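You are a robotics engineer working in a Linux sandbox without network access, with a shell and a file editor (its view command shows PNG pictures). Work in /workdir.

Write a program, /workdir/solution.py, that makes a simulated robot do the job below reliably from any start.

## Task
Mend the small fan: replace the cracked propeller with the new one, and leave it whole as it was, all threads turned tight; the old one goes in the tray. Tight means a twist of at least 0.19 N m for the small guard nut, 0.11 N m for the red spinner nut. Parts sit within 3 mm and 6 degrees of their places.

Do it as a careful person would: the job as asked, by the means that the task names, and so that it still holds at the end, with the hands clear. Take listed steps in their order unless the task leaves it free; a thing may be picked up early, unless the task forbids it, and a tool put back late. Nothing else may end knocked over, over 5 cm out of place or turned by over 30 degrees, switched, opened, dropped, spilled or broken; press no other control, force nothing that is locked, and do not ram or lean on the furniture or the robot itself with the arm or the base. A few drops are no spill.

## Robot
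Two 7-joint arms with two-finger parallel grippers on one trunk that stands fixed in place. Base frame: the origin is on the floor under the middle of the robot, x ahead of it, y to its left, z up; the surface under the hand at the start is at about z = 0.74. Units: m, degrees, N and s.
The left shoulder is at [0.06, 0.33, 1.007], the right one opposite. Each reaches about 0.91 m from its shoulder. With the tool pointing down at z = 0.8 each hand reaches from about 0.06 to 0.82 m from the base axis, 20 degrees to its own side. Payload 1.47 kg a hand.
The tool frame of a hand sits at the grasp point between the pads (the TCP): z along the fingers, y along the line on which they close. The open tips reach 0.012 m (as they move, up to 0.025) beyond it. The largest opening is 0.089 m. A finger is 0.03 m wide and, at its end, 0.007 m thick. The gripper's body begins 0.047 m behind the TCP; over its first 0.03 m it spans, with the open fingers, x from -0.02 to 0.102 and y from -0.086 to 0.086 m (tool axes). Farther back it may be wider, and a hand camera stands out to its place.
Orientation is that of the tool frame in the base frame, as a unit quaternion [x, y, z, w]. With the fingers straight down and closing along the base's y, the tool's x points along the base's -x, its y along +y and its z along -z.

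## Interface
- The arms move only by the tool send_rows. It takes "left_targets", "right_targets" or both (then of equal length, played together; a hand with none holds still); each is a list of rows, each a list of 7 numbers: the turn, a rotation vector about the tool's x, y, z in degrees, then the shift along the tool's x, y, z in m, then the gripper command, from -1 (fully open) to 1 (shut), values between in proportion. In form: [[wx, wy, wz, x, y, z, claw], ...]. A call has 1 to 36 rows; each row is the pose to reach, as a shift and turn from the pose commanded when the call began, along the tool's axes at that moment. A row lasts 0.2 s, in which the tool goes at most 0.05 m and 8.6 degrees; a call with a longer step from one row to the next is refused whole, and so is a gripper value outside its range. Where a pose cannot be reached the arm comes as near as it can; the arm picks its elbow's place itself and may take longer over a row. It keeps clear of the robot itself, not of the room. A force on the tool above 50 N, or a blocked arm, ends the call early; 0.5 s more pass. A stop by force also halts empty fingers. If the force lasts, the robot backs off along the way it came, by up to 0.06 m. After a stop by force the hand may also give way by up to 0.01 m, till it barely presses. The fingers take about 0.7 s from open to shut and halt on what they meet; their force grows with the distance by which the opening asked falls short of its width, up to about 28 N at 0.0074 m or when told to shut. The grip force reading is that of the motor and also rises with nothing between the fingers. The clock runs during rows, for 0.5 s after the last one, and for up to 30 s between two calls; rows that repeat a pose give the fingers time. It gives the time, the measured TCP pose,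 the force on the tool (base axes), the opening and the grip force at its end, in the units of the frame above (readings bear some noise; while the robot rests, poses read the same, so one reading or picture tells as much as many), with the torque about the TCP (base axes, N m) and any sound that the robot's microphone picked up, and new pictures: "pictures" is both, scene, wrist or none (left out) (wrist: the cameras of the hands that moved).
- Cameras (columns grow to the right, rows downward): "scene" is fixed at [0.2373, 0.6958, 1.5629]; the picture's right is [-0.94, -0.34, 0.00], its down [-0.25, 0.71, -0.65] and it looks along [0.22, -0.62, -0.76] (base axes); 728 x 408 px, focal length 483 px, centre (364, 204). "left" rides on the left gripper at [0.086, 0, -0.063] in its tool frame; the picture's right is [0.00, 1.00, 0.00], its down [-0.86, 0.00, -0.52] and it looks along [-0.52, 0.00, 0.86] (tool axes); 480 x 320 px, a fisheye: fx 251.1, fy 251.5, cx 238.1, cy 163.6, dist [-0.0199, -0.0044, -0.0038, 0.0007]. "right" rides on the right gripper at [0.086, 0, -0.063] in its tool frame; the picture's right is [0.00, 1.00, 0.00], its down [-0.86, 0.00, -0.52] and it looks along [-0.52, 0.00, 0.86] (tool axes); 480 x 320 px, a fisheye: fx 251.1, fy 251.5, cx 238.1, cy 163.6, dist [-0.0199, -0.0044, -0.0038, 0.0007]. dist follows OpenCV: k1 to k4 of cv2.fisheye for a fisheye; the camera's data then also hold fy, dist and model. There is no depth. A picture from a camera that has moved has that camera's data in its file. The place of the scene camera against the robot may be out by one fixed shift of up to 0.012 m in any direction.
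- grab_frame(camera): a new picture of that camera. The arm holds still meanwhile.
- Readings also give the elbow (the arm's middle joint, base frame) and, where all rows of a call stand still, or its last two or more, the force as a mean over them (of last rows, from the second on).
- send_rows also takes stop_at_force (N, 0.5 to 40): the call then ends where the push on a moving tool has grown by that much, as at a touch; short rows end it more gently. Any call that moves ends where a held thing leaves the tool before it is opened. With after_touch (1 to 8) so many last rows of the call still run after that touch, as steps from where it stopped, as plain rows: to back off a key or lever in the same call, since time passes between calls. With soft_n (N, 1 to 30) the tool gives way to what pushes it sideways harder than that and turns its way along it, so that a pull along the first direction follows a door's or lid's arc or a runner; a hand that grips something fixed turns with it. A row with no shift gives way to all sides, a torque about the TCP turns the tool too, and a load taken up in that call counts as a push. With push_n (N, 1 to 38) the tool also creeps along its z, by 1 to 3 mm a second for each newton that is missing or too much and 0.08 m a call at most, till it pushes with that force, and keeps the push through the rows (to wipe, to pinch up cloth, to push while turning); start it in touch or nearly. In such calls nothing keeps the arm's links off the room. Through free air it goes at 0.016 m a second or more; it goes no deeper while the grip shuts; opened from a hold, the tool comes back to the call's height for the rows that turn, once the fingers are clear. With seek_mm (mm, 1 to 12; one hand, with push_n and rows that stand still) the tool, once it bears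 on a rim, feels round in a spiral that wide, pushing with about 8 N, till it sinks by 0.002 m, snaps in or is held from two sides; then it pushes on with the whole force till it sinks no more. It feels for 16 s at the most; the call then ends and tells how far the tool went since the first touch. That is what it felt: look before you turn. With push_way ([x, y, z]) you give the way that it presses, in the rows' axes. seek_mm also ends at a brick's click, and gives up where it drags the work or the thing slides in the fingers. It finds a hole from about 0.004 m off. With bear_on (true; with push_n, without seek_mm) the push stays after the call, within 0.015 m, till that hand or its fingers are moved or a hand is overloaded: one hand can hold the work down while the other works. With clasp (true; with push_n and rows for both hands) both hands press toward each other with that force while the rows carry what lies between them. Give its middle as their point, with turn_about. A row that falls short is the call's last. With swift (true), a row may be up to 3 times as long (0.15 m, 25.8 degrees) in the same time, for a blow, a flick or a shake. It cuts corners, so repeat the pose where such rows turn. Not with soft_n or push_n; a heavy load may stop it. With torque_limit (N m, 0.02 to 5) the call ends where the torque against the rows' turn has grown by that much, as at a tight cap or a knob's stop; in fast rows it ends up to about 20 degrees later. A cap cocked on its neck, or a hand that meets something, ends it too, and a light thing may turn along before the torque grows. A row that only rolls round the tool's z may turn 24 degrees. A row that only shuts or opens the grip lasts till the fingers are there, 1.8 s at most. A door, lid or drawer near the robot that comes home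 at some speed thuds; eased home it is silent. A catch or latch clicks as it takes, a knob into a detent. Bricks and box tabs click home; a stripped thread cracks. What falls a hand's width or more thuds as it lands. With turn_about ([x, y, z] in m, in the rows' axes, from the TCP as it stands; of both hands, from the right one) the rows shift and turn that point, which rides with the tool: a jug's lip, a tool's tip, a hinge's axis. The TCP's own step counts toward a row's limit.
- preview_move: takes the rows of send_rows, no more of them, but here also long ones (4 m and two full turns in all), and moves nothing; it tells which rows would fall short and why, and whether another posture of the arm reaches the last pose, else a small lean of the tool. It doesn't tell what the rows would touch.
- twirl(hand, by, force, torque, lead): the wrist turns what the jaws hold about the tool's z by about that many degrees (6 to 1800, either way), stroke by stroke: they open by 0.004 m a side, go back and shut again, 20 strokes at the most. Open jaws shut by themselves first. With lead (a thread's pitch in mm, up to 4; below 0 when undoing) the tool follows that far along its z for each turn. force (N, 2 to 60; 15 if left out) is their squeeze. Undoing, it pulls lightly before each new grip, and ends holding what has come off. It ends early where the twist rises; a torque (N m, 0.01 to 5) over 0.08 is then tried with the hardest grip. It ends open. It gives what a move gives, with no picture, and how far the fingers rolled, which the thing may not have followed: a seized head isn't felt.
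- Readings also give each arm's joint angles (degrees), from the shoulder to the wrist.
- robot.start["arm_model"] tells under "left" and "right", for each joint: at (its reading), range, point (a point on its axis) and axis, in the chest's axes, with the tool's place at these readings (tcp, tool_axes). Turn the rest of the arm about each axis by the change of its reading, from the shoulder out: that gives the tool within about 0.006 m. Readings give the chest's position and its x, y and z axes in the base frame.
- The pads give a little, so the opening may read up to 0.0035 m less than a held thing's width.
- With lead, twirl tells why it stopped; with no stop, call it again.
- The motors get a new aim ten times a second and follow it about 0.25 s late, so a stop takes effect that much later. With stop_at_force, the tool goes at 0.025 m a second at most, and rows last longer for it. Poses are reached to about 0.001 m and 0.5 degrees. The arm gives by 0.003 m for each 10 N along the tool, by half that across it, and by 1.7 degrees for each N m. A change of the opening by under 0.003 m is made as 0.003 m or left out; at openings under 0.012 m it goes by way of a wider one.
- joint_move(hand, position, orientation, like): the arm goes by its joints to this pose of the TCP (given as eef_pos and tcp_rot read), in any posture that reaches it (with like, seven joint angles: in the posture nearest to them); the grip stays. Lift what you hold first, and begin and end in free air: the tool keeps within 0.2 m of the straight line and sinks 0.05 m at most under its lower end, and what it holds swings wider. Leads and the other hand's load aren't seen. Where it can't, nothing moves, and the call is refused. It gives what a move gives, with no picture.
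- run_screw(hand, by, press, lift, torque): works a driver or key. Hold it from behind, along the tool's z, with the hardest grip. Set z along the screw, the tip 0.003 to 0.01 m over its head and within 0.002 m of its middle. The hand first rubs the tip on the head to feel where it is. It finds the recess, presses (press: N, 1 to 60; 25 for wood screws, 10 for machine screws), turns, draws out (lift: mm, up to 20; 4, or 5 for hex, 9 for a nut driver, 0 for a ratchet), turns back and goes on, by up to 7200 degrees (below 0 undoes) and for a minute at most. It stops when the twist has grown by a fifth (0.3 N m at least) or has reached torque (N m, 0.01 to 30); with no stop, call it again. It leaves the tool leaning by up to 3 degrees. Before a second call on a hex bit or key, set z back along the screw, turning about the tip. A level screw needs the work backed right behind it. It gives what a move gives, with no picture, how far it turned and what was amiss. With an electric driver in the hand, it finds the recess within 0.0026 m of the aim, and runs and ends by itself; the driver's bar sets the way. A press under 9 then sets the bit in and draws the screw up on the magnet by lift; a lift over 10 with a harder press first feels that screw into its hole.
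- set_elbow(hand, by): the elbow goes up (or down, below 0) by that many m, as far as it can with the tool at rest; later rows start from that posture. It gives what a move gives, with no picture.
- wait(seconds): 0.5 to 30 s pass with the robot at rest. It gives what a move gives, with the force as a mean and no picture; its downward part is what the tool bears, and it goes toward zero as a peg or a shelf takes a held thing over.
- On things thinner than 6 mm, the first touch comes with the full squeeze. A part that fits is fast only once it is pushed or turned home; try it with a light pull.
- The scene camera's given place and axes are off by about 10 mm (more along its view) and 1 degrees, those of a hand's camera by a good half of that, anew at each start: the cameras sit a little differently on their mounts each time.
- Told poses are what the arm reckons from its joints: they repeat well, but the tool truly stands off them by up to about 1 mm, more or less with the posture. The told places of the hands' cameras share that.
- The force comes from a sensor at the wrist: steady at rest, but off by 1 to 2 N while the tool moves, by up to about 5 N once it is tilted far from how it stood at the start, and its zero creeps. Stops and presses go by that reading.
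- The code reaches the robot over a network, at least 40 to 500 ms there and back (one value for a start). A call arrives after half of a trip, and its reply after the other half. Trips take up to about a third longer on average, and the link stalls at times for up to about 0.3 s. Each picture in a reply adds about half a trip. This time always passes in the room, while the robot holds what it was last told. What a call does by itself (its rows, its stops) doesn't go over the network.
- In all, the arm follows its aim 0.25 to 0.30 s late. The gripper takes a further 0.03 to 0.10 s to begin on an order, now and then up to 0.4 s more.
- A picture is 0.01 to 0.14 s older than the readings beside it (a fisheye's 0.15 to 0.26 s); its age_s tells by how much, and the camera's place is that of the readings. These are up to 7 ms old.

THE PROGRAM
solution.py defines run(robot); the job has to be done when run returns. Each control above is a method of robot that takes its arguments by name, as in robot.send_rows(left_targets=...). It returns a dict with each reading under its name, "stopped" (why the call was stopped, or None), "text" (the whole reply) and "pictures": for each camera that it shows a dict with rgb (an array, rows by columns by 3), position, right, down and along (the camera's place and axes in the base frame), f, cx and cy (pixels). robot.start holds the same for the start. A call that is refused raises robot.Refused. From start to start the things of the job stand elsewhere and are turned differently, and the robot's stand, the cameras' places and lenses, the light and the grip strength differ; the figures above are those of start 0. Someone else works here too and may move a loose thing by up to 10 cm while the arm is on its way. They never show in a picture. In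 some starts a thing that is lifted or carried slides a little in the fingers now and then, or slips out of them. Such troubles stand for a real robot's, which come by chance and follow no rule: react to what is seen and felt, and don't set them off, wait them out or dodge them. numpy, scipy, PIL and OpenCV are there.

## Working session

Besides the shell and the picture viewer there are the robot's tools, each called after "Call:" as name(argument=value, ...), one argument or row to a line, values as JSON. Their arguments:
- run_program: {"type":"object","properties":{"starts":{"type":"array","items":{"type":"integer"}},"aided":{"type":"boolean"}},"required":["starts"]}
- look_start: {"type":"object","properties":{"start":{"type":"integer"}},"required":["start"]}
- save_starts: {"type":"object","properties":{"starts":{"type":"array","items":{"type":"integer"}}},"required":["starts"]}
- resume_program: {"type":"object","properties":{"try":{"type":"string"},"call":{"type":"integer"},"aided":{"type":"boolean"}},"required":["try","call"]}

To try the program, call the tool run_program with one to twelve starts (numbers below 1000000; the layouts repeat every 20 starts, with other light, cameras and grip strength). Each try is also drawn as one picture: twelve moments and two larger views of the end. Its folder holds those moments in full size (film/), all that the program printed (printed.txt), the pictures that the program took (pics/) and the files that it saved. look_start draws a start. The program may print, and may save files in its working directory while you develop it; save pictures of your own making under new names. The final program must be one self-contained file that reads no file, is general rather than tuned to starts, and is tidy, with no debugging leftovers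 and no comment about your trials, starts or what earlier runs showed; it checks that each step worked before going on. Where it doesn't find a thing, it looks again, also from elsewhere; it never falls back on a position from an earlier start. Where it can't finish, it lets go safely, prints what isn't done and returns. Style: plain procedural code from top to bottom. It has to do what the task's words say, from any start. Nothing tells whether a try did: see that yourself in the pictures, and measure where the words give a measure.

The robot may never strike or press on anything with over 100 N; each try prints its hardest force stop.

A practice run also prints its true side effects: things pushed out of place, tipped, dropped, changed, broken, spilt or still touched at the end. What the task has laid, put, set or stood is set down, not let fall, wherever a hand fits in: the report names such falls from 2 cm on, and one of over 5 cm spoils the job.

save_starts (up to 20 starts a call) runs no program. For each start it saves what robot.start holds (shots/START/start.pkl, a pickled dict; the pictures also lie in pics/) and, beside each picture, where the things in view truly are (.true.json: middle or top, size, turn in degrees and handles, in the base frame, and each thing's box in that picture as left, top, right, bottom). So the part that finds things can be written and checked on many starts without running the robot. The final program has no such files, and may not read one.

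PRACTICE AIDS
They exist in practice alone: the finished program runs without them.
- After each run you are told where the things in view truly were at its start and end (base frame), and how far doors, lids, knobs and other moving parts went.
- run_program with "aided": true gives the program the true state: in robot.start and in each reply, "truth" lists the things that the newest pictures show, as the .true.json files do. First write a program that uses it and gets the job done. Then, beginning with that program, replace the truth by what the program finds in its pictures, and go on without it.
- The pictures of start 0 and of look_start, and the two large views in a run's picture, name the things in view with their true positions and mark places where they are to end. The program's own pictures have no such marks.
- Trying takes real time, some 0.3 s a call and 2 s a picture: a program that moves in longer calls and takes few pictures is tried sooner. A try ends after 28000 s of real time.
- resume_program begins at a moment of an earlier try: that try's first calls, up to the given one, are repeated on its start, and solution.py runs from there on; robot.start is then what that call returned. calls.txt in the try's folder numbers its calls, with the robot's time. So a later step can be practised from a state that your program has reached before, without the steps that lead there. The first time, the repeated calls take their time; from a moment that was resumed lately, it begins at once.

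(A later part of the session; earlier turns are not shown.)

```bash
cd /workdir && cat src/10_base.py src/20_vision.py
```

```text
"""Mend the small fan: swap the cracked propeller for the new one and leave it whole and tight.

Everything is located with the two wrist cameras. Heights are found and checked by touch.
Lengths are in m, angles in degrees; the heights of parts are counted from the table top.
"""
from contextlib import suppress
from functools import partial
from itertools import product

import cv2
import numpy as np
from scipy.ndimage import map_coordinates
from scipy.optimize import least_squares
from scipy.spatial.transform import Rotation

LEFT, RIGHT = 'left', 'right'
SIDE = {LEFT: 1, RIGHT: -1}
OTHER = {LEFT: RIGHT, RIGHT: LEFT}
SHOULDER = {LEFT: np.array([0.06, 0.33, 1.007]), RIGHT: np.array([0.06, -0.33, 1.007])}
FULL_OPENING = 0.089
TIP = 0.0256                # from the TCP to the tips of the nearly shut fingers
FINGER_HALF = 0.015         # half the width of a finger
WRIST = 0.247               # from the wrist to the TCP
MOST_SPAN = 0.636           # from the shoulder to the wrist, the arm nearly straight
NOMINAL_TABLE = 0.74
CLEAR = 0.25                # height at which the TCP passes over the fan
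HIGH = 0.31                 # height at which the arm may change its posture
THIRDS = np.array([0, 120, 240])

# The fan's parts.
BADGE_RADIUS, BADGE_TOP = 0.014, 0.190      # green disc on the front guard's boss
GUARD_RADIUS = 0.120
PIN_CIRCLE, TAB_TOP, LUG_TOP = 0.127, 0.1345, 0.138
PIN_RADIUS, PIN_HEAD, PIN_SHANK = 0.0075, 0.014, 0.012
HOLE_RADIUS, HOLE_PITCH, BLOCK_TOP = 0.0033, 0.032, 0.016
SPINNER_HEIGHT, SPINNER_FOOT = 0.018, 0.151
HUB_HEIGHT, HUB_FOOT = 0.034, 0.117
BORE_RADIUS, SHAFT_TOP = 0.0036, 0.1635
GUARD_NUT_TOP = 0.109
TRAY_FLOOR, TRAY_RIM = 0.004, 0.030

WHITE = np.array([1.09, 1.02, 0.89])        # red, green and blue of a white part in usual indoor light

# How round things look: the colour measure in which they stand out, and rings of depth and radius.
BADGE_MARK = 'green', [(0, BADGE_RADIUS)]
BORE_MARK = 'dark', [(0, BORE_RADIUS)]
HOLE_MARK = 'dark', [(0, HOLE_RADIUS)]
PIN_MARK = 'black', [(0, PIN_RADIUS), (PIN_HEAD, PIN_RADIUS)]
SPINNER_MARK = 'red', [(0, 0.0108), (0.006, 0.0146), (SPINNER_HEIGHT, 0.0144)]

# How the fingers take them: the TCP's height `above` the top, the `opening` before and the `width` in the grip.
# `twist` is the least that counts as tight, in N m. A thing that has fallen is searched for as far off as it may
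# `roll`, between two `heights`, as a `patch` (colour measure, least and most width in pixels, usual strength)
# on a `ground` (colour measure, least value).
GUARD = dict(name='front guard', mark=BADGE_MARK, height=0.060, radius=0.137, above=0.0115, opening=0.050, width=0.040,
             roll=0.37, heights=(0.05, 0.23), patch=('pale', 9, 45, 0.6), ground=('pale', -0.2))
OVERTURNED_GUARD = dict(GUARD, heights=(0.013, 0.04), patch=('white', 15, 51, 1.0), ground=('warm', -1))
SPINNER = dict(name='spinner nut', mark=SPINNER_MARK, height=SPINNER_HEIGHT, radius=0.03, above=0.0098, opening=0.042,
               width=0.029, twist=0.11, roll=0.36, heights=(0.011, 0.19), patch=('red', 9, 41, 1.2), ground=('red', -0.3))
OLD_PROPELLER = dict(name='cracked propeller', mark=BORE_MARK, height=HUB_HEIGHT, radius=0.102, above=0.0135,
                     opening=0.056, width=0.0424, roll=0.2, heights=(0.03, 0.2), patch=('dark', 3, 13, 0.9),
                     ground=('warm', 0.35))
NEW_PROPELLER = dict(OLD_PROPELLER, name='new propeller', patch=('dark', 3, 13, 0.7), ground=('green', 0.25))
GUARD_NUT = dict(name='guard nut', above=0.012, opening=0.062, width=0.049, twist=0.19)
PIN = dict(name='pin', mark=PIN_MARK, radius=0.03, opening=0.021, width=2 * PIN_RADIUS,
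           roll=0.36, heights=(0.008, 0.026), patch=('black', 5, 21, 1.6), ground=('warm', 0.35))

state = {}


class Trouble(Exception):
    """A step did not work."""


class Slipped(Trouble):
    """A thing has left the fingers, or is not where they put it."""


class Missing(Trouble):
    """A fallen thing is nowhere to be seen."""


# ---------------------------------------------------------------- geometry

def unit(angle):
    angle = np.radians(angle)
    return np.stack([np.cos(angle), np.sin(angle), np.zeros_like(angle)], -1)


def up(height):
    return np.array([0.0, 0.0, height])


def level(point, z):
    return np.array([point[0], point[1], z])


def apart(a, b):
    return np.linalg.norm((np.asarray(a) - b)[..., :2], axis=-1)


def bearing(vector):
    return np.degrees(np.arctan2(vector[..., 1], vector[..., 0]))


def wrap(angle, period=360):
    return (angle + period / 2) % period - period / 2


def spin(angle):
    return Rotation.from_euler('z', angle, degrees=True)


def down(facing, lean=0):
    """Fingers down, the camera on the side `facing`; with lean the fingers point to that side."""
    return spin(facing + 180) * Rotation.from_quat([0, 1, 0, 0]) * Rotation.from_euler('y', lean, degrees=True)


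def facing_of(rotation):
    return bearing(rotation.apply([0, 1, 0])) + 90


def outward(hand, point):
    return bearing(point - SHOULDER[hand])


def winding(hand, point, facing):
    """How far the wrist is wound from its stop, 0 to 360, with the camera on the side `facing`."""
    return (SIDE[hand] * (facing - outward(hand, point)) + 180) % 360


def facing_at(hand, point, wound):
    return outward(hand, point) + SIDE[hand] * (wound - 180)


def span(hand, point, rotation):
    along = rotation.apply([0, 0, 1])
    reach = point - WRIST * along - SHOULDER[hand]
    across = reach - along * (reach @ along)
    return np.linalg.norm(reach - 0.076 * across / np.linalg.norm(across))


def within_reach(hand, point, rotation):
    """The rotation, tipped away from the shoulder as far as the arm's length asks for."""
    axis = unit(outward(hand, point) - 90)
    for tip in range(45):
        tipped = Rotation.from_rotvec(axis * tip, degrees=True) * rotation
        if span(hand, point, tipped) <= MOST_SPAN:
            break
    return tipped


# ---------------------------------------------------------------- motion

def reading(hand, name):
    return np.array(state['now'][f'{hand}_{name}'], float)


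def place(hand):
    return reading(hand, 'eef_pos')


def attitude(hand):
    return Rotation.from_quat(reading(hand, 'tcp_rot'))


def take_reply(reply):
    state['now'] = reply
    if 'left the tool' in reply['text']:
        raise Slipped('the held thing slipped out')
    return reply


def send(hand, rows, **options):
    """Play rows of turn and shift with the present gripper order; True if a guard ended them."""
    claw = 1 - 2 * state['opening'][hand] / FULL_OPENING
    rows = [[*map(float, row), claw] for row in rows]
    stopped = take_reply(state['robot'].send_rows(**{f'{hand}_targets': rows}, **options))['stopped']
    guarded = 'stop_at_force' in options or 'torque_limit' in options
    if stopped and not (guarded and ('asked' in stopped or 'blocked' in stopped)):
        raise Trouble(stopped)
    return bool(stopped)


def follow(hand, poses):
    """Play poses given in the base frame, with further rows put in where the tool turns too fast."""
    steps = [(place(hand), attitude(hand))]
    for point, rotation in poses:
        start, first = steps[-1]
        turn = (first.inv() * rotation).as_rotvec()
        count = int(np.degrees(np.linalg.norm(turn)) / 7.9) + 1
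        steps += [(start + (point - start) * part, first * Rotation.from_rotvec(turn * part))
                  for part in np.arange(1, count + 1) / count]
    for first in range(1, len(steps), 22):
        here, back = place(hand), attitude(hand).inv()
        send(hand, [[*(back * rotation).as_rotvec(degrees=True), *back.apply(point - here)]
                    for point, rotation in steps[first:first + 22]])


def wound_now(hand):
    wound = winding(hand, place(hand), facing_of(attitude(hand)))
    return wound + 360 * round((reading(hand, 'joint angles')[6] + 175 - wound) / 360)


def move(hand, *points, rotation=None, step=0.04, hold=0):
    """Go through the points; the tool turns on the longest leg, the way round that the wrist allows."""
    start, first = place(hand), attitude(hand)
    last = first if rotation is None else rotation
    facing = facing_of(first)
    turn = wrap(facing_of(last) - facing)
    if rotation is not None:
        wound = winding(hand, points[-1], facing_of(last))
        turn += SIDE[hand] * 360 * round((wound - wound_now(hand) - SIDE[hand] * turn) / 360)
    tilt = (first.inv() * spin(-turn) * last).as_rotvec(degrees=True)
    legs = list(zip([start, *points], points))
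    turning = int(np.argmax([apart(a, b) for a, b in legs]))
    poses = []
    for number, (a, b) in enumerate(legs):
        swing = np.hypot(turn, np.linalg.norm(tilt)) if number == turning else 0
        count = int(np.ceil(max(1, np.linalg.norm(b - a) / step, swing / 7.5)))
        for part in np.arange(1, count + 1) / count:
            done = np.clip(number - turning + part, 0, 1)
            point = a + (b - a) * part
            turned = spin(turn * done) * first * Rotation.from_rotvec(tilt * done, degrees=True)
            poses.append((point, within_reach(hand, point, turned)))
    follow(hand, poses + poses[-1:] * hold)


def reach(hand, point, rotation):
    """Go high over the point by the joints, which also puts the elbow back in its best place."""
    z = state['table'] + HIGH
    if place(hand)[2] < z - 0.01:
        move(hand, level(place(hand), z), step=0.048)
    over = level(point, max(z, point[2]))
    posture = [-SIDE[hand] * outward(hand, over), 20, 0, 90, 0, 80, winding(hand, over, facing_of(rotation)) - 180]
    rotation = within_reach(hand, over, rotation)
    for _ in range(2):
        try:
            take_reply(state['robot'].joint_move(hand=hand, position=over.tolist(), like=np.array(posture).tolist(),
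                                                 orientation=rotation.as_quat().tolist()))
            return
        except state['robot'].Refused:
            move(hand, over, rotation=rotation)


def travel(hand, point, rotation, height=CLEAR, step=0.04, hold=1):
    """Go to the point by way of the given height over the table."""
    here, z = place(hand), state['table'] + height
    over = level(point, max(z, point[2])) if apart(here, point) > 0.01 else point
    rise = [level(here, z)] if here[2] < z - 0.002 and apart(here, point) > 0.01 else []
    arrives = over[2] < point[2] + 0.002
    move(hand, *rise, over, rotation=rotation, step=step, hold=hold * arrives)
    if np.linalg.norm(place(hand) - over) > 0.005:
        reach(hand, point, rotation)
        arrives = False
    if not arrives:
        move(hand, point, rotation=rotation, step=step, hold=hold)


def shift(hand, *legs, step=0.01, **options):
    """Move along straight legs without turning; True if a guard ended the move."""
    steps = []
    for leg in legs:
        count = int(np.ceil(np.linalg.norm(leg) / step)) or 1
        steps += [attitude(hand).inv().apply(leg) / count] * count
    return any(send(hand, [[0, 0, 0, *to] for to in np.cumsum(steps[first:first + 36], 0)], **options)
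               for first in range(0, len(steps), 36))


def touch(hand, lowest, force=3.0, step=0.002):
    """Lower the TCP to `lowest` at most; True if it met something on the way."""
    return shift(hand, up(lowest - place(hand)[2]), step=step, stop_at_force=force)


def lower(hand, goal, beyond=0.0, force=3.0, step=0.002):
    """Feel down to the goal, and `beyond` it, correcting sideways on the way; True if it met something."""
    if place(hand)[2] > goal[2] + 0.008:
        way = goal + up(0.005) - place(hand)
        if shift(hand, level(way, -0.002), up(way[2] + 0.002), step=0.003, stop_at_force=force):
            return True
    way = goal - place(hand)
    return shift(hand, level(way, way[2] / 2), up(way[2] / 2 - beyond), step=step, stop_at_force=force)


def press(hand, force, lowest, stride=0.003):
    """Push straight down, giving way sideways, until the force or the height is reached or something snaps in.

    The hand then eases off without lifting. Returns whether there was a snap.
    """
    zero, back, aim = reading(hand, 'wrist_force'), attitude(hand).inv(), place(hand)
    snapped = False
    for _ in range(18):
        push = reading(hand, 'wrist_force') - zero
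        if snapped or place(hand)[2] < lowest or (push[2] > force and apart(push, 0) < 0.2 * force):
            break
        step = level(0.0003 * push, 0 if push[2] > force else -stride)
        aim += step
        blocked = send(hand, [[0, 0, 0, *back.apply(step)]] * 3, stop_at_force=30)
        snapped = 'snap' in state['now']['text']
        if blocked:
            break
    shift(hand, place(hand) - aim, step=0.004)
    return snapped


def set_fingers(hand, opening):
    state['opening'][hand] = opening
    send(hand, [[0] * 6])
    return float(reading(hand, 'opening'))


def rest(hand):
    """Take the hand aside, out of the other one's way."""
    aside = np.array([0.30, SIDE[hand] * 0.53, state['table'] + 0.35])
    if apart(place(hand), aside) > 0.03:
        reach(hand, aside, down(facing_at(hand, aside, np.clip(wound_now(hand), 60, 300))))


def work_with(hand):
    rest(OTHER[hand])
    state['hand'] = hand
    return hand


# ---------------------------------------------------------------- pictures

def look(hand):
    """A new picture from the hand's camera, with the colour measures that tell the parts apart."""
    return prepare(hand, state['robot'].grab_frame(camera=hand)['pictures'][hand])


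def prepare(hand, picture):
    colours = np.float32(picture['rgb'] * state['gains'][hand])
    red, green, blue = cv2.GaussianBlur(colours, (0, 0), 0.7).transpose(2, 0, 1)
    left, _, right = np.linalg.svd(np.array([picture['right'], picture['down'], picture['along']], float).T)
    total = red + green + blue + 20
    green, warm, dark = 3 * (green - red) / total, 3 * (red - blue) / total, -np.log(total)
    return dict(picture, hand=hand, axes=left @ right, green=green, red=-green, warm=warm, dark=dark,
                black=dark - warm, white=-dark - warm, pale=np.where(green < 0.43, green, -0.3))


def camera(picture, mount=None):
    mount = state['mount'][picture['hand']] if mount is None else mount
    return (picture['position'] + picture['axes'] @ mount[:3],
            picture['axes'] @ Rotation.from_rotvec(mount[3:]).as_matrix())


def project(picture, points, mount=None):
    eye, axes = camera(picture, mount)
    seen = (points - eye) @ axes
    aside = np.hypot(seen[..., 0], seen[..., 1]) + 1e-12
    angle = np.arctan2(aside, seen[..., 2])
    bent = angle * np.polyval([*picture['dist'][::-1], 1], np.minimum(angle, 1.2) ** 2) / aside
    return np.stack([picture['cx'] + picture['f'] * seen[..., 0] * bent,
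                     picture['cy'] + picture['fy'] * seen[..., 1] * bent], -1)


def sample(picture, measure, points, last_row=320):
    """The picture's measure where it shows these points; NaN outside the picture."""
    column, row = np.moveaxis(project(picture, points), -1, 0)
    values = map_coordinates(picture[measure], [row, column], order=1, cval=np.nan)
    inside = (np.hypot(column - picture['cx'], row - picture['cy']) < 250) & (row < last_row)
    return np.where(inside, values, np.nan)


def grid(middle, half, pitch):
    steps = np.arange(-half, half + pitch / 2, pitch)
    x, y = np.meshgrid(steps, steps, indexing='ij')
    return middle + np.stack([x, y, np.zeros_like(x)], -1)


def outline(picture, top, rings, count):
    """Points on the silhouette of an upright round thing, relative to its top, and their outward directions."""
    normals = unit(np.arange(count) * 360 / count)
    depths, radii = np.transpose(rings)
    eye = camera(picture)[0] - top
    shrink = eye[2] / (eye[2] + depths)
    ring = (np.outer(normals @ eye, 1 - shrink) + radii * shrink).argmax(1)
    return radii[ring, None] * normals - np.outer(depths[ring], up(1)), normals


def contrast(picture, mark, tops, band):
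    """For each possible top: by how much the mark's measure falls across nearly all of its silhouette."""
    measure, rings = mark
    rim, normals = outline(picture, tops.reshape(-1, 3).mean(0), rings, 16)
    points = tops[..., None, :] + rim
    fall = sample(picture, measure, points - band * normals) - sample(picture, measure, points + band * normals)
    return np.sort(np.nan_to_num(fall, nan=-1.0), -1)[..., 2:10].mean(-1)


def fit_round(picture, mark, top, band):
    """Fit the silhouette to the nearest edges: the top, the change of radius and the share of edges that agree."""
    measure, rings = mark
    steps = np.linspace(-band, band, 33)
    grown = 0.0
    for _ in range(3):
        rim, normals = outline(picture, top, rings, 48)
        profiles = sample(picture, measure, top + rim[:, None] + normals[:, None] * (grown + steps[:, None]))
        falls = np.nan_to_num(-np.gradient(profiles, axis=1))
        strongest = falls.max(1, keepdims=True)
        weights = np.clip(falls - 0.6 * strongest, 0, None) + 1e-12
        weights *= np.abs(steps - steps[falls.argmax(1), None]) < 0.5 * band
        edges = weights @ steps / weights.sum(1)
        design = np.column_stack([normals[:, :2], np.ones(len(normals))])
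        trust = np.clip(strongest[:, 0] / (np.median(strongest) + 1e-9), 0, 1)
        misses = np.zeros(len(normals))
        for _ in range(6):
            weight = trust / (1 + (misses / 0.0003) ** 2)
            change = np.linalg.lstsq(design * weight[:, None], edges * weight, rcond=None)[0]
            misses = design @ change - edges
        top = top + level(change, 0)
        grown += np.clip(change[2], -band / 2, band / 2)
    return top, grown, np.mean((np.abs(misses) < 0.0006) & (trust > 0.3))


def best_cell(cells, scores):
    return cells[np.unravel_index(scores.argmax(), scores.shape)]


def find_round(picture, mark, guess, half):
    """The top of a round thing within `half` of the guess, or None."""
    radius = np.max(mark[1], 0)[1]
    band = min(0.0025, 0.6 * radius)
    tops = grid(guess, half, max(0.6 * band, half / 70))
    scores = contrast(picture, mark, tops, band)
    if scores.max() < 0.1:
        return None
    top, grown, agreeing = fit_round(picture, mark, best_cell(tops, scores), band)
    pixel = np.linalg.norm(camera(picture)[0] - top) / picture['f']
    if agreeing < 0.55 or abs(grown) > 0.0003 + 0.15 * radius + 1.2 * pixel:
        return None
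    return top


def view_from(hand, point, rotation, offset, height=CLEAR):
    """Take a picture with the point at this offset in the tool's frame."""
    travel(hand, point - rotation.apply(offset), rotation, height, hold=2)
    return look(hand)


def sight(hand, mark, top, rotation, offset, half):
    """Look closely for a round thing, also from two other sides in case of glare: its top, or None, and the picture."""
    for aside in ([0, 0, 0], [0, 0.045, 0.06], [0, -0.045, 0.06]):
        picture = view_from(hand, top, rotation, np.add(offset, aside))
        seen = find_round(picture, mark, top, half)
        if seen is not None:
            break
    return seen, picture


def views_round(hand, point):
    """Pictures of the table round a point, from high up and from one side after another."""
    set_fingers(hand, FULL_OPENING)
    for wound, aside in ((180, 0.05), (80, 0.05), (280, 0.05), (180, -0.08), (40, 0.12), (320, 0.12)):
        facing = facing_at(hand, point, wound)
        reach(hand, point + aside * unit(facing), down(facing))
        yield look(hand)
```

```bash
cd /workdir && cat src/30_find.py src/35_find2.py src/40_handle.py
```

```text
# ---------------------------------------------------------------- finding things

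def badge_scores(picture, tops):
    """How much each place looks like the badge: a plain, pale green disc in a white ring."""
    circle = unit(np.arange(0, 360, 30))
    disc, ring = (tops[..., None, :] + radius * circle for radius in (0.008, BADGE_RADIUS + 0.004))
    white = (np.abs(sample(picture, 'green', ring) + 0.08) < 0.2) & (sample(picture, 'warm', ring) < 0.5)
    plain = np.ptp(sample(picture, 'pale', disc), axis=-1) < 0.15
    return contrast(picture, ('pale', BADGE_MARK[1]), tops, 0.004).clip(0) * white.mean(-1) ** 2 * plain


def find_fan(hand):
    """Roughly, the green badge on the front guard: the place on which two pictures agree."""
    z = state['table'] + BADGE_TOP
    tops = grid(np.array([0.52, -0.02, z]), 0.24, 0.003)
    pictures = [prepare(side, state['robot'].start['pictures'][side]) for side in (LEFT, RIGHT)]
    scores = [badge_scores(picture, tops) for picture in pictures]
    for x, y, wound in ((0.50, -0.12, 60), (0.48, 0.05, 45), (0.52, -0.10, 130), (0.40, -0.22, 40)):
        spot = np.array([x, y, z + 0.18])
        travel(hand, spot, down(facing_at(hand, spot, wound)), hold=2)
        scores.append(badge_scores(look(hand), tops))
        agreed = np.sort([cv2.dilate(score, np.ones((7, 7))) for score in scores], 0)[-2]
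        seen = np.where(agreed > 0.17, scores[-1], 0)
        if seen.max() > 0.17:
            return best_cell(tops, seen)
    raise Trouble('the fan was not found')


def balance_colours(hand, pictures, badge):
    """Take out the camera's colour cast, going by the white ring round the badge where that has no glare."""
    ring = badge + (BADGE_RADIUS + 0.003) * unit(np.arange(0, 360, 15))
    green, warm, dark = (np.array([sample(picture, measure, ring) for picture in pictures])
                         for measure in ('green', 'warm', 'dark'))
    matt = dark >= np.nanmedian(dark)
    green, warm = np.median(green[matt]), np.median(warm[matt])
    state['gains'][hand] *= WHITE / (1 + (warm - green) / 3 + np.array([0, green, -warm]))


def calibrate(hand, badge):
    """Work out how the hand's camera really sits, from views of the badge and one touch on it."""
    views = []

    def adjust(height=None):
        def misses(x):
            errors = [project(picture, x[6:], x[:6]) - pixel for picture, pixel in views]
            felt = (x[8] - badge[2]) / 0.02 if height is None else (x[8] - height) / 0.0001
            return np.r_[np.ravel(errors) / 0.4, x[:3] / 0.005, x[3:6] / 0.01, felt]
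        fit = least_squares(misses, np.r_[state['mount'][hand], badge], loss='soft_l1', f_scale=2, x_scale=0.001)
        state['mount'][hand] = fit.x[:6]
        return fit.x[6:], np.median(np.abs(fit.fun[:2 * len(views)])) * 0.4

    for wound, lean, offset in ((60, 0, [0, 0, 0.05]), (60, 0, [0.065, 0.06, 0.05]), (120, 0, [0.06, -0.06, 0.05]),
                                (180, 0, [0, 0, 0.05]), (180, 20, [0.06, 0, 0.12]), (240, 0, [0.06, 0.06, 0.05]),
                                (300, 0, [0.06, -0.06, 0.05]), (300, 0, [0, 0, 0.05])):
        rotation = down(facing_at(hand, badge, wound), lean)
        picture = view_from(hand, badge, rotation, offset, height=0.23)
        top = find_round(picture, BADGE_MARK, badge, 0.025)
        if top is not None:
            views.append((picture, project(picture, top)))
    if len(views) < 5:
        raise Trouble(f'the {hand} camera does not see the fan well enough')
    badge, _ = adjust()
    set_fingers(hand, 0)
    move(hand, badge + up(TIP + 0.012))
    if not touch(hand, badge[2] + TIP - 0.018):
        raise Trouble('the front guard was not felt where it was seen')
    height = place(hand)[2] - TIP
    shift(hand, up(0.04), step=0.02)
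    badge, _ = adjust(height)
    for number, (picture, pixel) in enumerate(views):
        top = find_round(picture, BADGE_MARK, badge, 0.004)
        if top is not None:
            views[number] = picture, project(picture, top)
    badge, error = adjust(height)
    if error > 1.5:
        raise Trouble(f'the views of the {hand} camera do not agree')
    state['fan'][hand] = badge - up(BADGE_TOP)
    state['table'] = badge[2] - BADGE_TOP
    pictures = [picture for picture, _ in views]
    balance_colours(hand, pictures, badge)
    return pictures


def table_view(picture, measure, cells):
    """The measure at the cells, leaving out the rows in which the fingers stand."""
    return sample(picture, measure, cells, last_row=205)


def largest_patch(mask):
    count, labels, stats, _ = cv2.connectedComponentsWithStats(mask.astype(np.uint8))
    return labels == 1 + stats[1:, cv2.CC_STAT_AREA].argmax() if count > 1 else mask


def room(pictures, cells):
    """For each cell, the distance to the nearest thing on the table, or to a little beyond its near edge."""
    seen = np.zeros(cells.shape[:2], bool)
    taken = np.zeros(cells.shape[:2], bool)
    for picture in pictures:
        green, warm, dark = (table_view(picture, measure, cells) for measure in ('green', 'warm', 'dark'))
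        wood = (green < -0.1) & (green > -0.5) & (warm > 0.3)
        if wood.sum() > 100:
            shade = np.nan_to_num(dark - np.median(dark[wood])).astype(np.float32)
            sharp = shade - cv2.morphologyEx(shade, cv2.MORPH_OPEN, np.ones((17, 17), np.uint8)) > 0.3
            sharp &= cv2.morphologyEx(cv2.medianBlur(shade, 3), cv2.MORPH_GRADIENT, np.ones((3, 3), np.uint8)) > 0.25
            other = (warm < np.median(warm[wood]) - 0.22) | (green < np.median(green[wood]) - 0.22)
            seen |= ~np.isnan(green)
            taken |= ~np.isnan(green) & (sharp | other)
    free = seen & (cv2.morphologyEx(taken.astype(np.uint8), cv2.MORPH_OPEN, np.ones((2, 2), np.uint8)) == 0)
    pitch = apart(cells[0, 0], cells[0, 1])
    edge = np.argmax(free.sum(1) > 0.7 * seen.sum(1) + 10)
    free[max(0, edge - round(0.016 / pitch)):edge + 2] = free[edge + 2]
    return cv2.distanceTransform(np.pad(free, 1).astype(np.uint8), cv2.DIST_L2, cv2.DIST_MASK_PRECISE)[1:-1, 1:-1] * pitch


def find_tray(picture, around):
    """The tray's middle, its turn and its half sides, or None."""
    cells = grid(level(around, state['table'] + TRAY_RIM), 0.36, 0.002)
    red = sample(picture, 'red', cells) > 0.5
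    patch = largest_patch(cv2.morphologyEx(red.astype(np.uint8), cv2.MORPH_OPEN, np.ones((3, 3), np.uint8)) > 0)
    if patch.sum() * 0.002 ** 2 < 0.02:
        return None
    middle, sides, turn = cv2.minAreaRect((cells[patch][:, :2] * 1000).astype(np.float32))
    if min(sides) < 210 or max(sides) > 280:
        return None
    return level(np.array(middle) / 1000, state['table']), turn, np.array(sides) / 2000


def find_block(picture, around):
    """The three holes of the pin block, or None."""
    cells = grid(level(around, state['table'] + BLOCK_TOP), 0.2, 0.0015)
    scores = contrast(picture, HOLE_MARK, cells, 0.003)
    peaks = (scores == cv2.dilate(scores, np.ones((7, 7)))) & (scores > 0.2)
    peaks &= sample(picture, 'warm', cells + [0.008, 0, 0]) > 0.3
    holes, scores = cells[peaks], scores[peaks]
    best, found = 0, None
    for middle, score in zip(holes, scores):
        ends = np.flatnonzero(np.abs(apart(holes, middle) - HOLE_PITCH) < 0.004)
        for a in ends:
            for b in ends:
                if apart((holes[a] + holes[b]) / 2, middle) < 0.002 and min(score, scores[a], scores[b]) > best:
                    best, found = min(score, scores[a], scores[b]), [holes[a], middle, holes[b]]
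    return found


def pin_bearings(pictures, fan):
    """Where the three black pins stand round the fan."""
    angles = np.arange(0, 120, 0.5)[:, None] + THIRDS
    tops = fan + PIN_CIRCLE * unit(angles) + up(TAB_TOP + PIN_HEAD)
    scores = np.zeros(len(angles))
    for picture in pictures:
        for pin in range(3):
            scores += contrast(picture, ('dark', [(0, PIN_RADIUS)]), tops[:, pin], 0.004).clip(0)
    return wrap(angles[scores.argmax(), 0], 120) + THIRDS


def blade_turn(picture, measure, hub):
    """The direction of a propeller's blades, up to a third of a turn."""
    angles = np.arange(0, 360, 3.0)
    rings = hub + np.arange(0.045, 0.09, 0.005)[:, None, None] * unit(angles) - up(HUB_HEIGHT / 2)
    values = sample(picture, measure, rings)
    values = np.nan_to_num(values - np.nanmean(values))
    return np.degrees(np.angle((values * np.exp(3j * np.radians(angles))).sum())) / 3


def find_propeller(picture, around, half):
    """Roughly, the top of the new propeller's hub, or None."""
    cells = grid(level(around, state['table'] + HUB_HEIGHT / 2), half, 0.003)
    green = sample(picture, 'green', cells)
    patches = cv2.morphologyEx((green > 0.1).astype(np.uint8), cv2.MORPH_CLOSE, np.ones((3, 3), np.uint8))
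    count, labels = cv2.connectedComponents(patches)
    vivid = np.bincount(labels[green > 0.55], minlength=count + 1)[1:]
    if vivid.max() * 0.003 ** 2 < 0.002:
        return None
    middle = cells[labels == 1 + vivid.argmax()].mean(0)
    return level(middle, state['table'] + HUB_HEIGHT)


def tab_turn(picture, badge):
    """The direction of the front guard's tabs, up to a third of a turn, when it lies on the table."""
    angles = np.arange(0, 360, 0.25)
    rings = badge + np.array([0.1315, 0.133, 0.1345])[:, None, None] * unit(angles) - up(BADGE_TOP - TAB_TOP)
    white = -sample(picture, 'warm', rings).mean(0)
    white = np.nan_to_num(white - np.nanmedian(white)).reshape(3, -1).sum(0)
    wide = sum(np.roll(white, by) for by in range(-18, 19))
    near = wide.argmax() + np.arange(-32, 33)
    weights = np.clip(white.take(near, mode='wrap') / (wide.max() / 37) - 0.3, 0, 0.4)
    return weights @ near / weights.sum() * 0.25


# ---------------------------------------------------------------- handling

def hand_outline(point, facing):
    """Points round the gripper and its camera, seen from above."""
    corners = np.array([[0.12, 0.025], [0.12, -0.025], [0.03, 0.08], [0.03, -0.08], [-0.03, 0.08], [-0.03, -0.08],
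                        [-0.045, 0]])
    return point + corners[:, :1] * unit(facing) + corners[:, 1:] * unit(facing + 90)


def gap_to_fan(points):
    """How far the points stay from the fan's rim and lugs, seen from above."""
    fan = state['fan'][RIGHT]
    lugs = [apart(points, fan + PIN_CIRCLE * unit(angle)) - 0.017 for angle in state['lugs']]
    return np.min([apart(points, fan) - GUARD_RADIUS, *lugs], 0)


def best_facing(hand, point, choices):
    """Of these facings the one that keeps the wrist off its stops and the hand off the fan, with least turning."""
    def cost(facing):
        wound = winding(hand, point, facing)
        beside = point[2] < state['table'] + LUG_TOP - 0.02 and apart(point, state['fan'][hand]) > 0.1
        crowding = max(0, 0.03 - gap_to_fan(hand_outline(point, facing)).min()) if beside else 0
        return 100 * max(0, abs(wound - 180) - 155) + 20000 * crowding + abs(wound - wound_now(hand))
    return min(choices, key=cost)


def grip(hand, thing, top):
    """From just above, take a round thing by its upper end and note where that sits in the tool's frame."""
    if lower(hand, top + up(thing['above']), step=0.003) and place(hand)[2] > top[2] + thing['above'] + 0.004:
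        shift(hand, up(0.02))
        raise Trouble(f"the fingers came down on the {thing['name']}")
    if abs(set_fingers(hand, 0) - thing['width']) > 0.003:
        let_go(hand, thing)
        raise Trouble(f"the fingers did not close on the {thing['name']}")
    note_held(hand, top)


def note_held(hand, top):
    """The shut fingers centre a thing between them; along them it stays where it was seen."""
    state['held'] = attitude(hand).inv().apply(top - place(hand)) * [1, 0, 1]
    state['taken'] = place(hand), attitude(hand)


def let_go(hand, thing, rise=0.035):
    set_fingers(hand, thing['opening'])
    shift(hand, up(0.012), up(rise - 0.012), step=0.012)


def put_back(hand):
    """Leave what the hand holds where it was taken, or where it is if it does not come free, and draw back."""
    if state['opening'][hand] == 0 and reading(hand, 'opening') > 0.003 and 'taken' in state:
        point, rotation = state.pop('taken')
        if apart(place(hand), point) > 0.01 and not shift(hand, up(0.05), step=0.005, stop_at_force=8):
            travel(hand, point + up(0.05), rotation, HIGH)
        touch(hand, point[2] - 0.005)
        set_fingers(hand, reading(hand, 'opening') + 0.012)
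    if place(hand)[2] < state['table'] + CLEAR:
        shift(hand, attitude(hand).apply([0, 0, -0.05]), stop_at_force=8)


def held_top(hand):
    return place(hand) + attitude(hand).apply(state['held'])


def take(hand, thing, top, facing):
    """Grip a thing whose place is well known."""
    set_fingers(hand, thing['opening'])
    reach(hand, top, down(facing))
    move(hand, top + up(0.04), rotation=down(facing))
    grip(hand, thing, top)


def pick(hand, thing, top, facing):
    """Look closely at a thing that should be at `top` and grip it."""
    rotation = down(facing)
    set_fingers(hand, thing['opening'])
    reach(hand, top, rotation)
    top, _ = sight(hand, thing['mark'], top, rotation, [0.02, 0, 0.06], 0.012)
    if top is None:
        raise Trouble(f"the {thing['name']} is not where it was seen")
    move(hand, level(top, place(hand)[2] - 0.01), top + up(0.04), rotation=rotation)
    grip(hand, thing, top)


def check_held(hand, thing):
    if reading(hand, 'opening') < thing['width'] - 0.006:
        raise Slipped(f"the {thing['name']} slipped out")


def lift(hand, thing, way=up(0.04)):
    """Lift the held thing and, if it lay low beside the fan, draw it out from under the rim."""
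    off = place(hand) - state['fan'][hand]
    out = max(0, 0.15 + thing['radius'] - apart(off + way, 0)) if off[2] < 0.11 else 0
    shift(hand, way, out * unit(bearing(off)), step=0.008)


def carry(hand, thing, top, rotation, height):
    """Take the held thing, by way of the TCP height given, to where its top is at `top`."""
    travel(hand, top - rotation.apply(state['held']), rotation, height, step=0.03, hold=2)
    check_held(hand, thing)


def set_down(hand, thing, foot, rotation, height):
    """Stand the held thing on the spot and note where its top is; False, still holding it, if it stays too high."""
    top = foot + up(thing['height'])
    carry(hand, thing, top + up(0.05), rotation, height)
    if not touch(hand, place(hand)[2] - 0.06, step=0.003):
        raise Trouble(f"nothing was felt under the {thing['name']}")
    if held_top(hand)[2] > top[2] + 0.013:
        check_held(hand, thing)
        return False
    state['at'][thing['name']] = level(held_top(hand), top[2])
    let_go(hand, thing)
    return True


def feel_into(hand, aim, depth):
    """Find a hole by touch and enter it `depth` deep. With the TCP at `aim` the held thing should just meet its mouth.

    The highest touch marks the rim, so a thing that has slid down in the fingers is allowed for.
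    """
    facing = facing_of(attitude(hand))
    rim = aim[2]
    for number, (x, y) in enumerate(((0, 0), (2.5, 0), (-2.5, 0), (0, 0), (0, 2), (0, -2), (5, 0), (-5, 0),
                                     (2.5, 2), (2.5, -2), (-2.5, 2), (-2.5, -2), (7.5, 0), (-7.5, 0), (0, 0))):
        spot = level(aim + (x * unit(facing) + y * unit(facing + 90)) / 1000, rim)
        if number:
            shift(hand, up(rim + 0.009 - place(hand)[2]), step=0.004)
        lower(hand, spot, depth + 0.002, step=0.001)
        rim = max(rim, place(hand)[2])
        if place(hand)[2] > rim - depth:
            press(hand, 8, rim - depth - 0.0005, stride=0.002)
        if place(hand)[2] < rim - depth:
            return
    shift(hand, up(0.02))
    raise Trouble('the hole was not felt')


def feel_height(hand, top, beyond=0.006):
    """The height of a flat top, by a light touch with the shut fingers."""
    set_fingers(hand, 0)
    move(hand, top + up(TIP + np.clip(place(hand)[2] - top[2] - TIP, 0.014, 0.06)))
    lower(hand, top + up(TIP), beyond)
    height = place(hand)[2] - TIP
    shift(hand, up(0.03), step=0.015)
    return height


def hub_seated(hand):
    """Whether a propeller sits right down on the shaft, by a touch on its hub beside the shaft's end."""
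    seat = state['fan'][hand] + up(HUB_FOOT + HUB_HEIGHT)
    return abs(feel_height(hand, seat + attitude(hand).apply([0, 0.019, 0])) - seat[2]) < 0.002


# ---------------------------------------------------------------- pins

PIN_INSET = 0.004           # a pin is held this far off the pads' middle, to keep them clear of the guard's wires


def plan_pin(angle, hole):
    """Which hand takes the pin at this lug, how it leans to reach it and which way it goes to the block."""
    for lean in range(0, 32, 2):
        for hand in (RIGHT, LEFT):
            over = state['fan'][hand] + (PIN_CIRCLE + PIN_INSET) * unit(angle) + up(0.195)
            if (span(hand, over, down(angle, lean)) <= MOST_SPAN and abs(winding(hand, over, angle) - 180) < 166
                    and span(hand, hole + up(0.06), down(0)) <= MOST_SPAN):
                home = state['fan'][hand] + PIN_CIRCLE * unit(angle) + up(TAB_TOP + PIN_HEAD)
                return dict(hand=hand, angle=angle, lean=lean, home=home, hole=hole, way=way_round(hand, angle, lean, hole))
    raise Trouble('a pin is out of reach')


def way_round(hand, angle, lean, hole):
    """Poses from over a lug to over a hole of the block: round the fan, low, and with the camera turned outward."""
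    fan = state['fan'][hand]
    turn = wrap(bearing(hole - fan) - angle)
    poses = []
    wound = winding(hand, fan + PIN_CIRCLE * unit(angle), angle)
    for part in np.linspace(0, 1, 21):
        radius = np.interp(part, [0, 0.15, 0.8, 1], [PIN_CIRCLE, 0.18, 0.18, apart(hole, fan)])
        point = fan + radius * unit(angle + turn * part) + up(np.interp(part, [0.15, 0.4], [0.2, 0.09]))
        wound = np.clip(wound + wrap(winding(hand, point, angle + turn * part) - wound), 14, 346)
        poses.append((point, within_reach(hand, point, down(facing_at(hand, point, wound), lean))))
    row = bearing(state['holes'][2] - state['holes'][0])
    facing = min(row, row + 180, key=lambda facing: abs(winding(hand, hole, facing) - wound))
    return poses + [(point, down(facing, lean))]


def grip_pin(hand, top, rotation, depth, beyond):
    """Look closely at a pin that should stand at `top` and grip its head, `depth` deep or as deep as it goes."""
    set_fingers(hand, PIN['opening'])
    reach(hand, top - rotation.apply([0.035, 0, 0.08]), rotation)
    top, _ = sight(hand, PIN_MARK, top, rotation, [0.035, 0, 0.08], 0.008)
    if top is None:
        raise Slipped('a pin is not where it should be')
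    goal = top - up(depth) + PIN_INSET * unit(facing_of(rotation)) - rotation.apply([0, 0, TIP])
    move(hand, level(goal, place(hand)[2] - 0.02), goal + up(0.02), rotation=rotation, step=0.03)
    lower(hand, goal, beyond)
    if place(hand)[2] > goal[2] + depth - 0.005 or abs(set_fingers(hand, 0) - PIN['width']) > 0.002:
        let_go(hand, PIN)
        raise Trouble('the fingers did not get a pin')
    note_held(hand, top)
    return top


def insert_pin(hand, mouth, rotation, depth, trust):
    """From above a hole, feel the held pin's shank into it; `trust` is the weight of the hole as now seen."""
    move(hand, mouth + up(0.054) - rotation.apply(state['held']), rotation=rotation, step=0.02, hold=2)
    seen = find_round(look(hand), HOLE_MARK, mouth, 0.006)
    check_held(hand, PIN)
    if seen is not None:
        mouth = mouth + trust * (seen - mouth)
    aim = mouth + up(PIN_HEAD + PIN_SHANK) - rotation.apply(state['held'])
    move(hand, aim + up(0.014), rotation=rotation, step=0.01)
    check_held(hand, PIN)
    feel_into(hand, aim, depth)


def stand_pin(hand, pin, rotation, trust):
    """Leave the held pin standing in its hole of the block."""
    insert_pin(hand, pin['hole'], rotation, 0.004, trust)
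    touch(hand, place(hand)[2] - 0.012, force=5)
    let_go(hand, dict(PIN, opening=0.03), 0.05)
    top = pin['hole'] + up(PIN_HEAD)
    if sight(hand, PIN_MARK, top, rotation, rotation.inv().apply(top - place(hand)), 0.005)[0] is None:
        raise Slipped('a pin does not stand in the block')


def park_pin(pin, top=None):
    """Draw a pin out of its lug and stand it in the block; `top` is given if it stands loose on the lug."""
    hand = work_with(pin['hand'])
    seen = grip_pin(hand, pin['home'] if top is None else top, down(pin['angle'], pin['lean']),
                    TAB_TOP + PIN_HEAD - LUG_TOP, 0.003)
    if top is None:
        pin.update(home=seen, grip=place(hand))
    shift(hand, up(0.036), step=0.003)
    check_held(hand, PIN)
    follow(hand, pin['way'][1:])
    stand_pin(hand, pin, pin['way'][-1][1], 1.0)


def take_from_block(pin, top):
    hand = work_with(pin['hand'])
    depth = PIN_HEAD - 0.0012 - (FINGER_HALF + PIN_INSET) * np.sin(np.radians(pin['lean']))
    grip_pin(hand, top, pin['way'][-1][1], depth, 0)
    shift(hand, up(0.02), step=0.005)
    return hand


def fit_pin(pin):
    hand = take_from_block(pin, pin['hole'] + up(PIN_HEAD))
    follow(hand, pin['way'][:0:-1])
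    rotation = down(pin['angle'], pin['lean'])
    insert_pin(hand, pin['home'] - up(PIN_HEAD), rotation, 0.0022, 0.6)
    snapped = press(hand, 30, pin['home'][2] - rotation.apply(state['held'])[2] + 0.0015)
    let_go(hand, PIN, 0.026)
    for _ in range(3):
        if press_pin(pin, snapped):
            return
        grip_pin(hand, pin['home'] + up(0.005), rotation, 0.011, 0)
        let_go(hand, PIN, 0.026)
    raise Trouble('a pin did not go home')


def press_pin(pin, snapped):
    """Press the pin's head with the shut fingers unless it is home; True if it is then as low as it was at first."""
    hand, rotation = pin['hand'], down(pin['angle'], pin['lean'])
    set_fingers(hand, 0)
    inset = min(PIN_INSET + 0.002 * pin['lean'], FINGER_HALF - 0.002)
    goal = pin['home'] + inset * unit(pin['angle']) - rotation.apply([0, 0, TIP])
    goal += up(min(FINGER_HALF, inset + PIN_RADIUS) * np.sin(np.radians(pin['lean'])))
    move(hand, goal + up(0.013), rotation=rotation, hold=1)
    lower(hand, goal, 0.004)
    print('done: pin stands', snapped, place(hand)[2] - goal[2])
    if not snapped or place(hand)[2] > goal[2] + 0.001:
        snapped = press(hand, 38, goal[2] - 0.003)
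        move(hand, goal + up(0.008), rotation=rotation, hold=1)
        lower(hand, goal, 0.004)
    proud = place(hand)[2] - goal[2]
    print('done: pin pressed', snapped, proud)
    shift(hand, up(0.03), step=0.01)
    return -0.003 < proud < (0.002 if snapped else 0.001)


# ---------------------------------------------------------------- threads

def twirl(hand, thing, **options):
    text = take_reply(state['robot'].twirl(hand=hand, **options))['text']
    state['opening'][hand] = 0 if 'still held' in text else thing['opening']
    return text


def unscrew(hand):
    for _ in range(6):
        if 'still held' in twirl(hand, SPINNER, by=-1500, force=28, lead=-1):
            return
    raise Trouble('the spinner nut did not come off')


def withstands(hand, twist):
    """Whether the nut between the fingers stands up to this twist within a few degrees."""
    set_fingers(hand, 0)
    zero = reading(hand, 'torque')[2]
    for _ in range(6):
        send(hand, [[0, 0, 0.5, 0, 0, 0]] * 3)
        if reading(hand, 'torque')[2] - zero > twist:
            return True
    return False


def tighten(hand, nut):
    for _ in range(7):
        text = twirl(hand, nut, by=1500, force=20, lead=1, torque=1.4 * nut['twist'])
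        if 'rose to the torque' in text and withstands(hand, 1.3 * nut['twist']):
            return
    let_go(hand, nut)
    raise Trouble(f"the {nut['name']} did not get tight")
```

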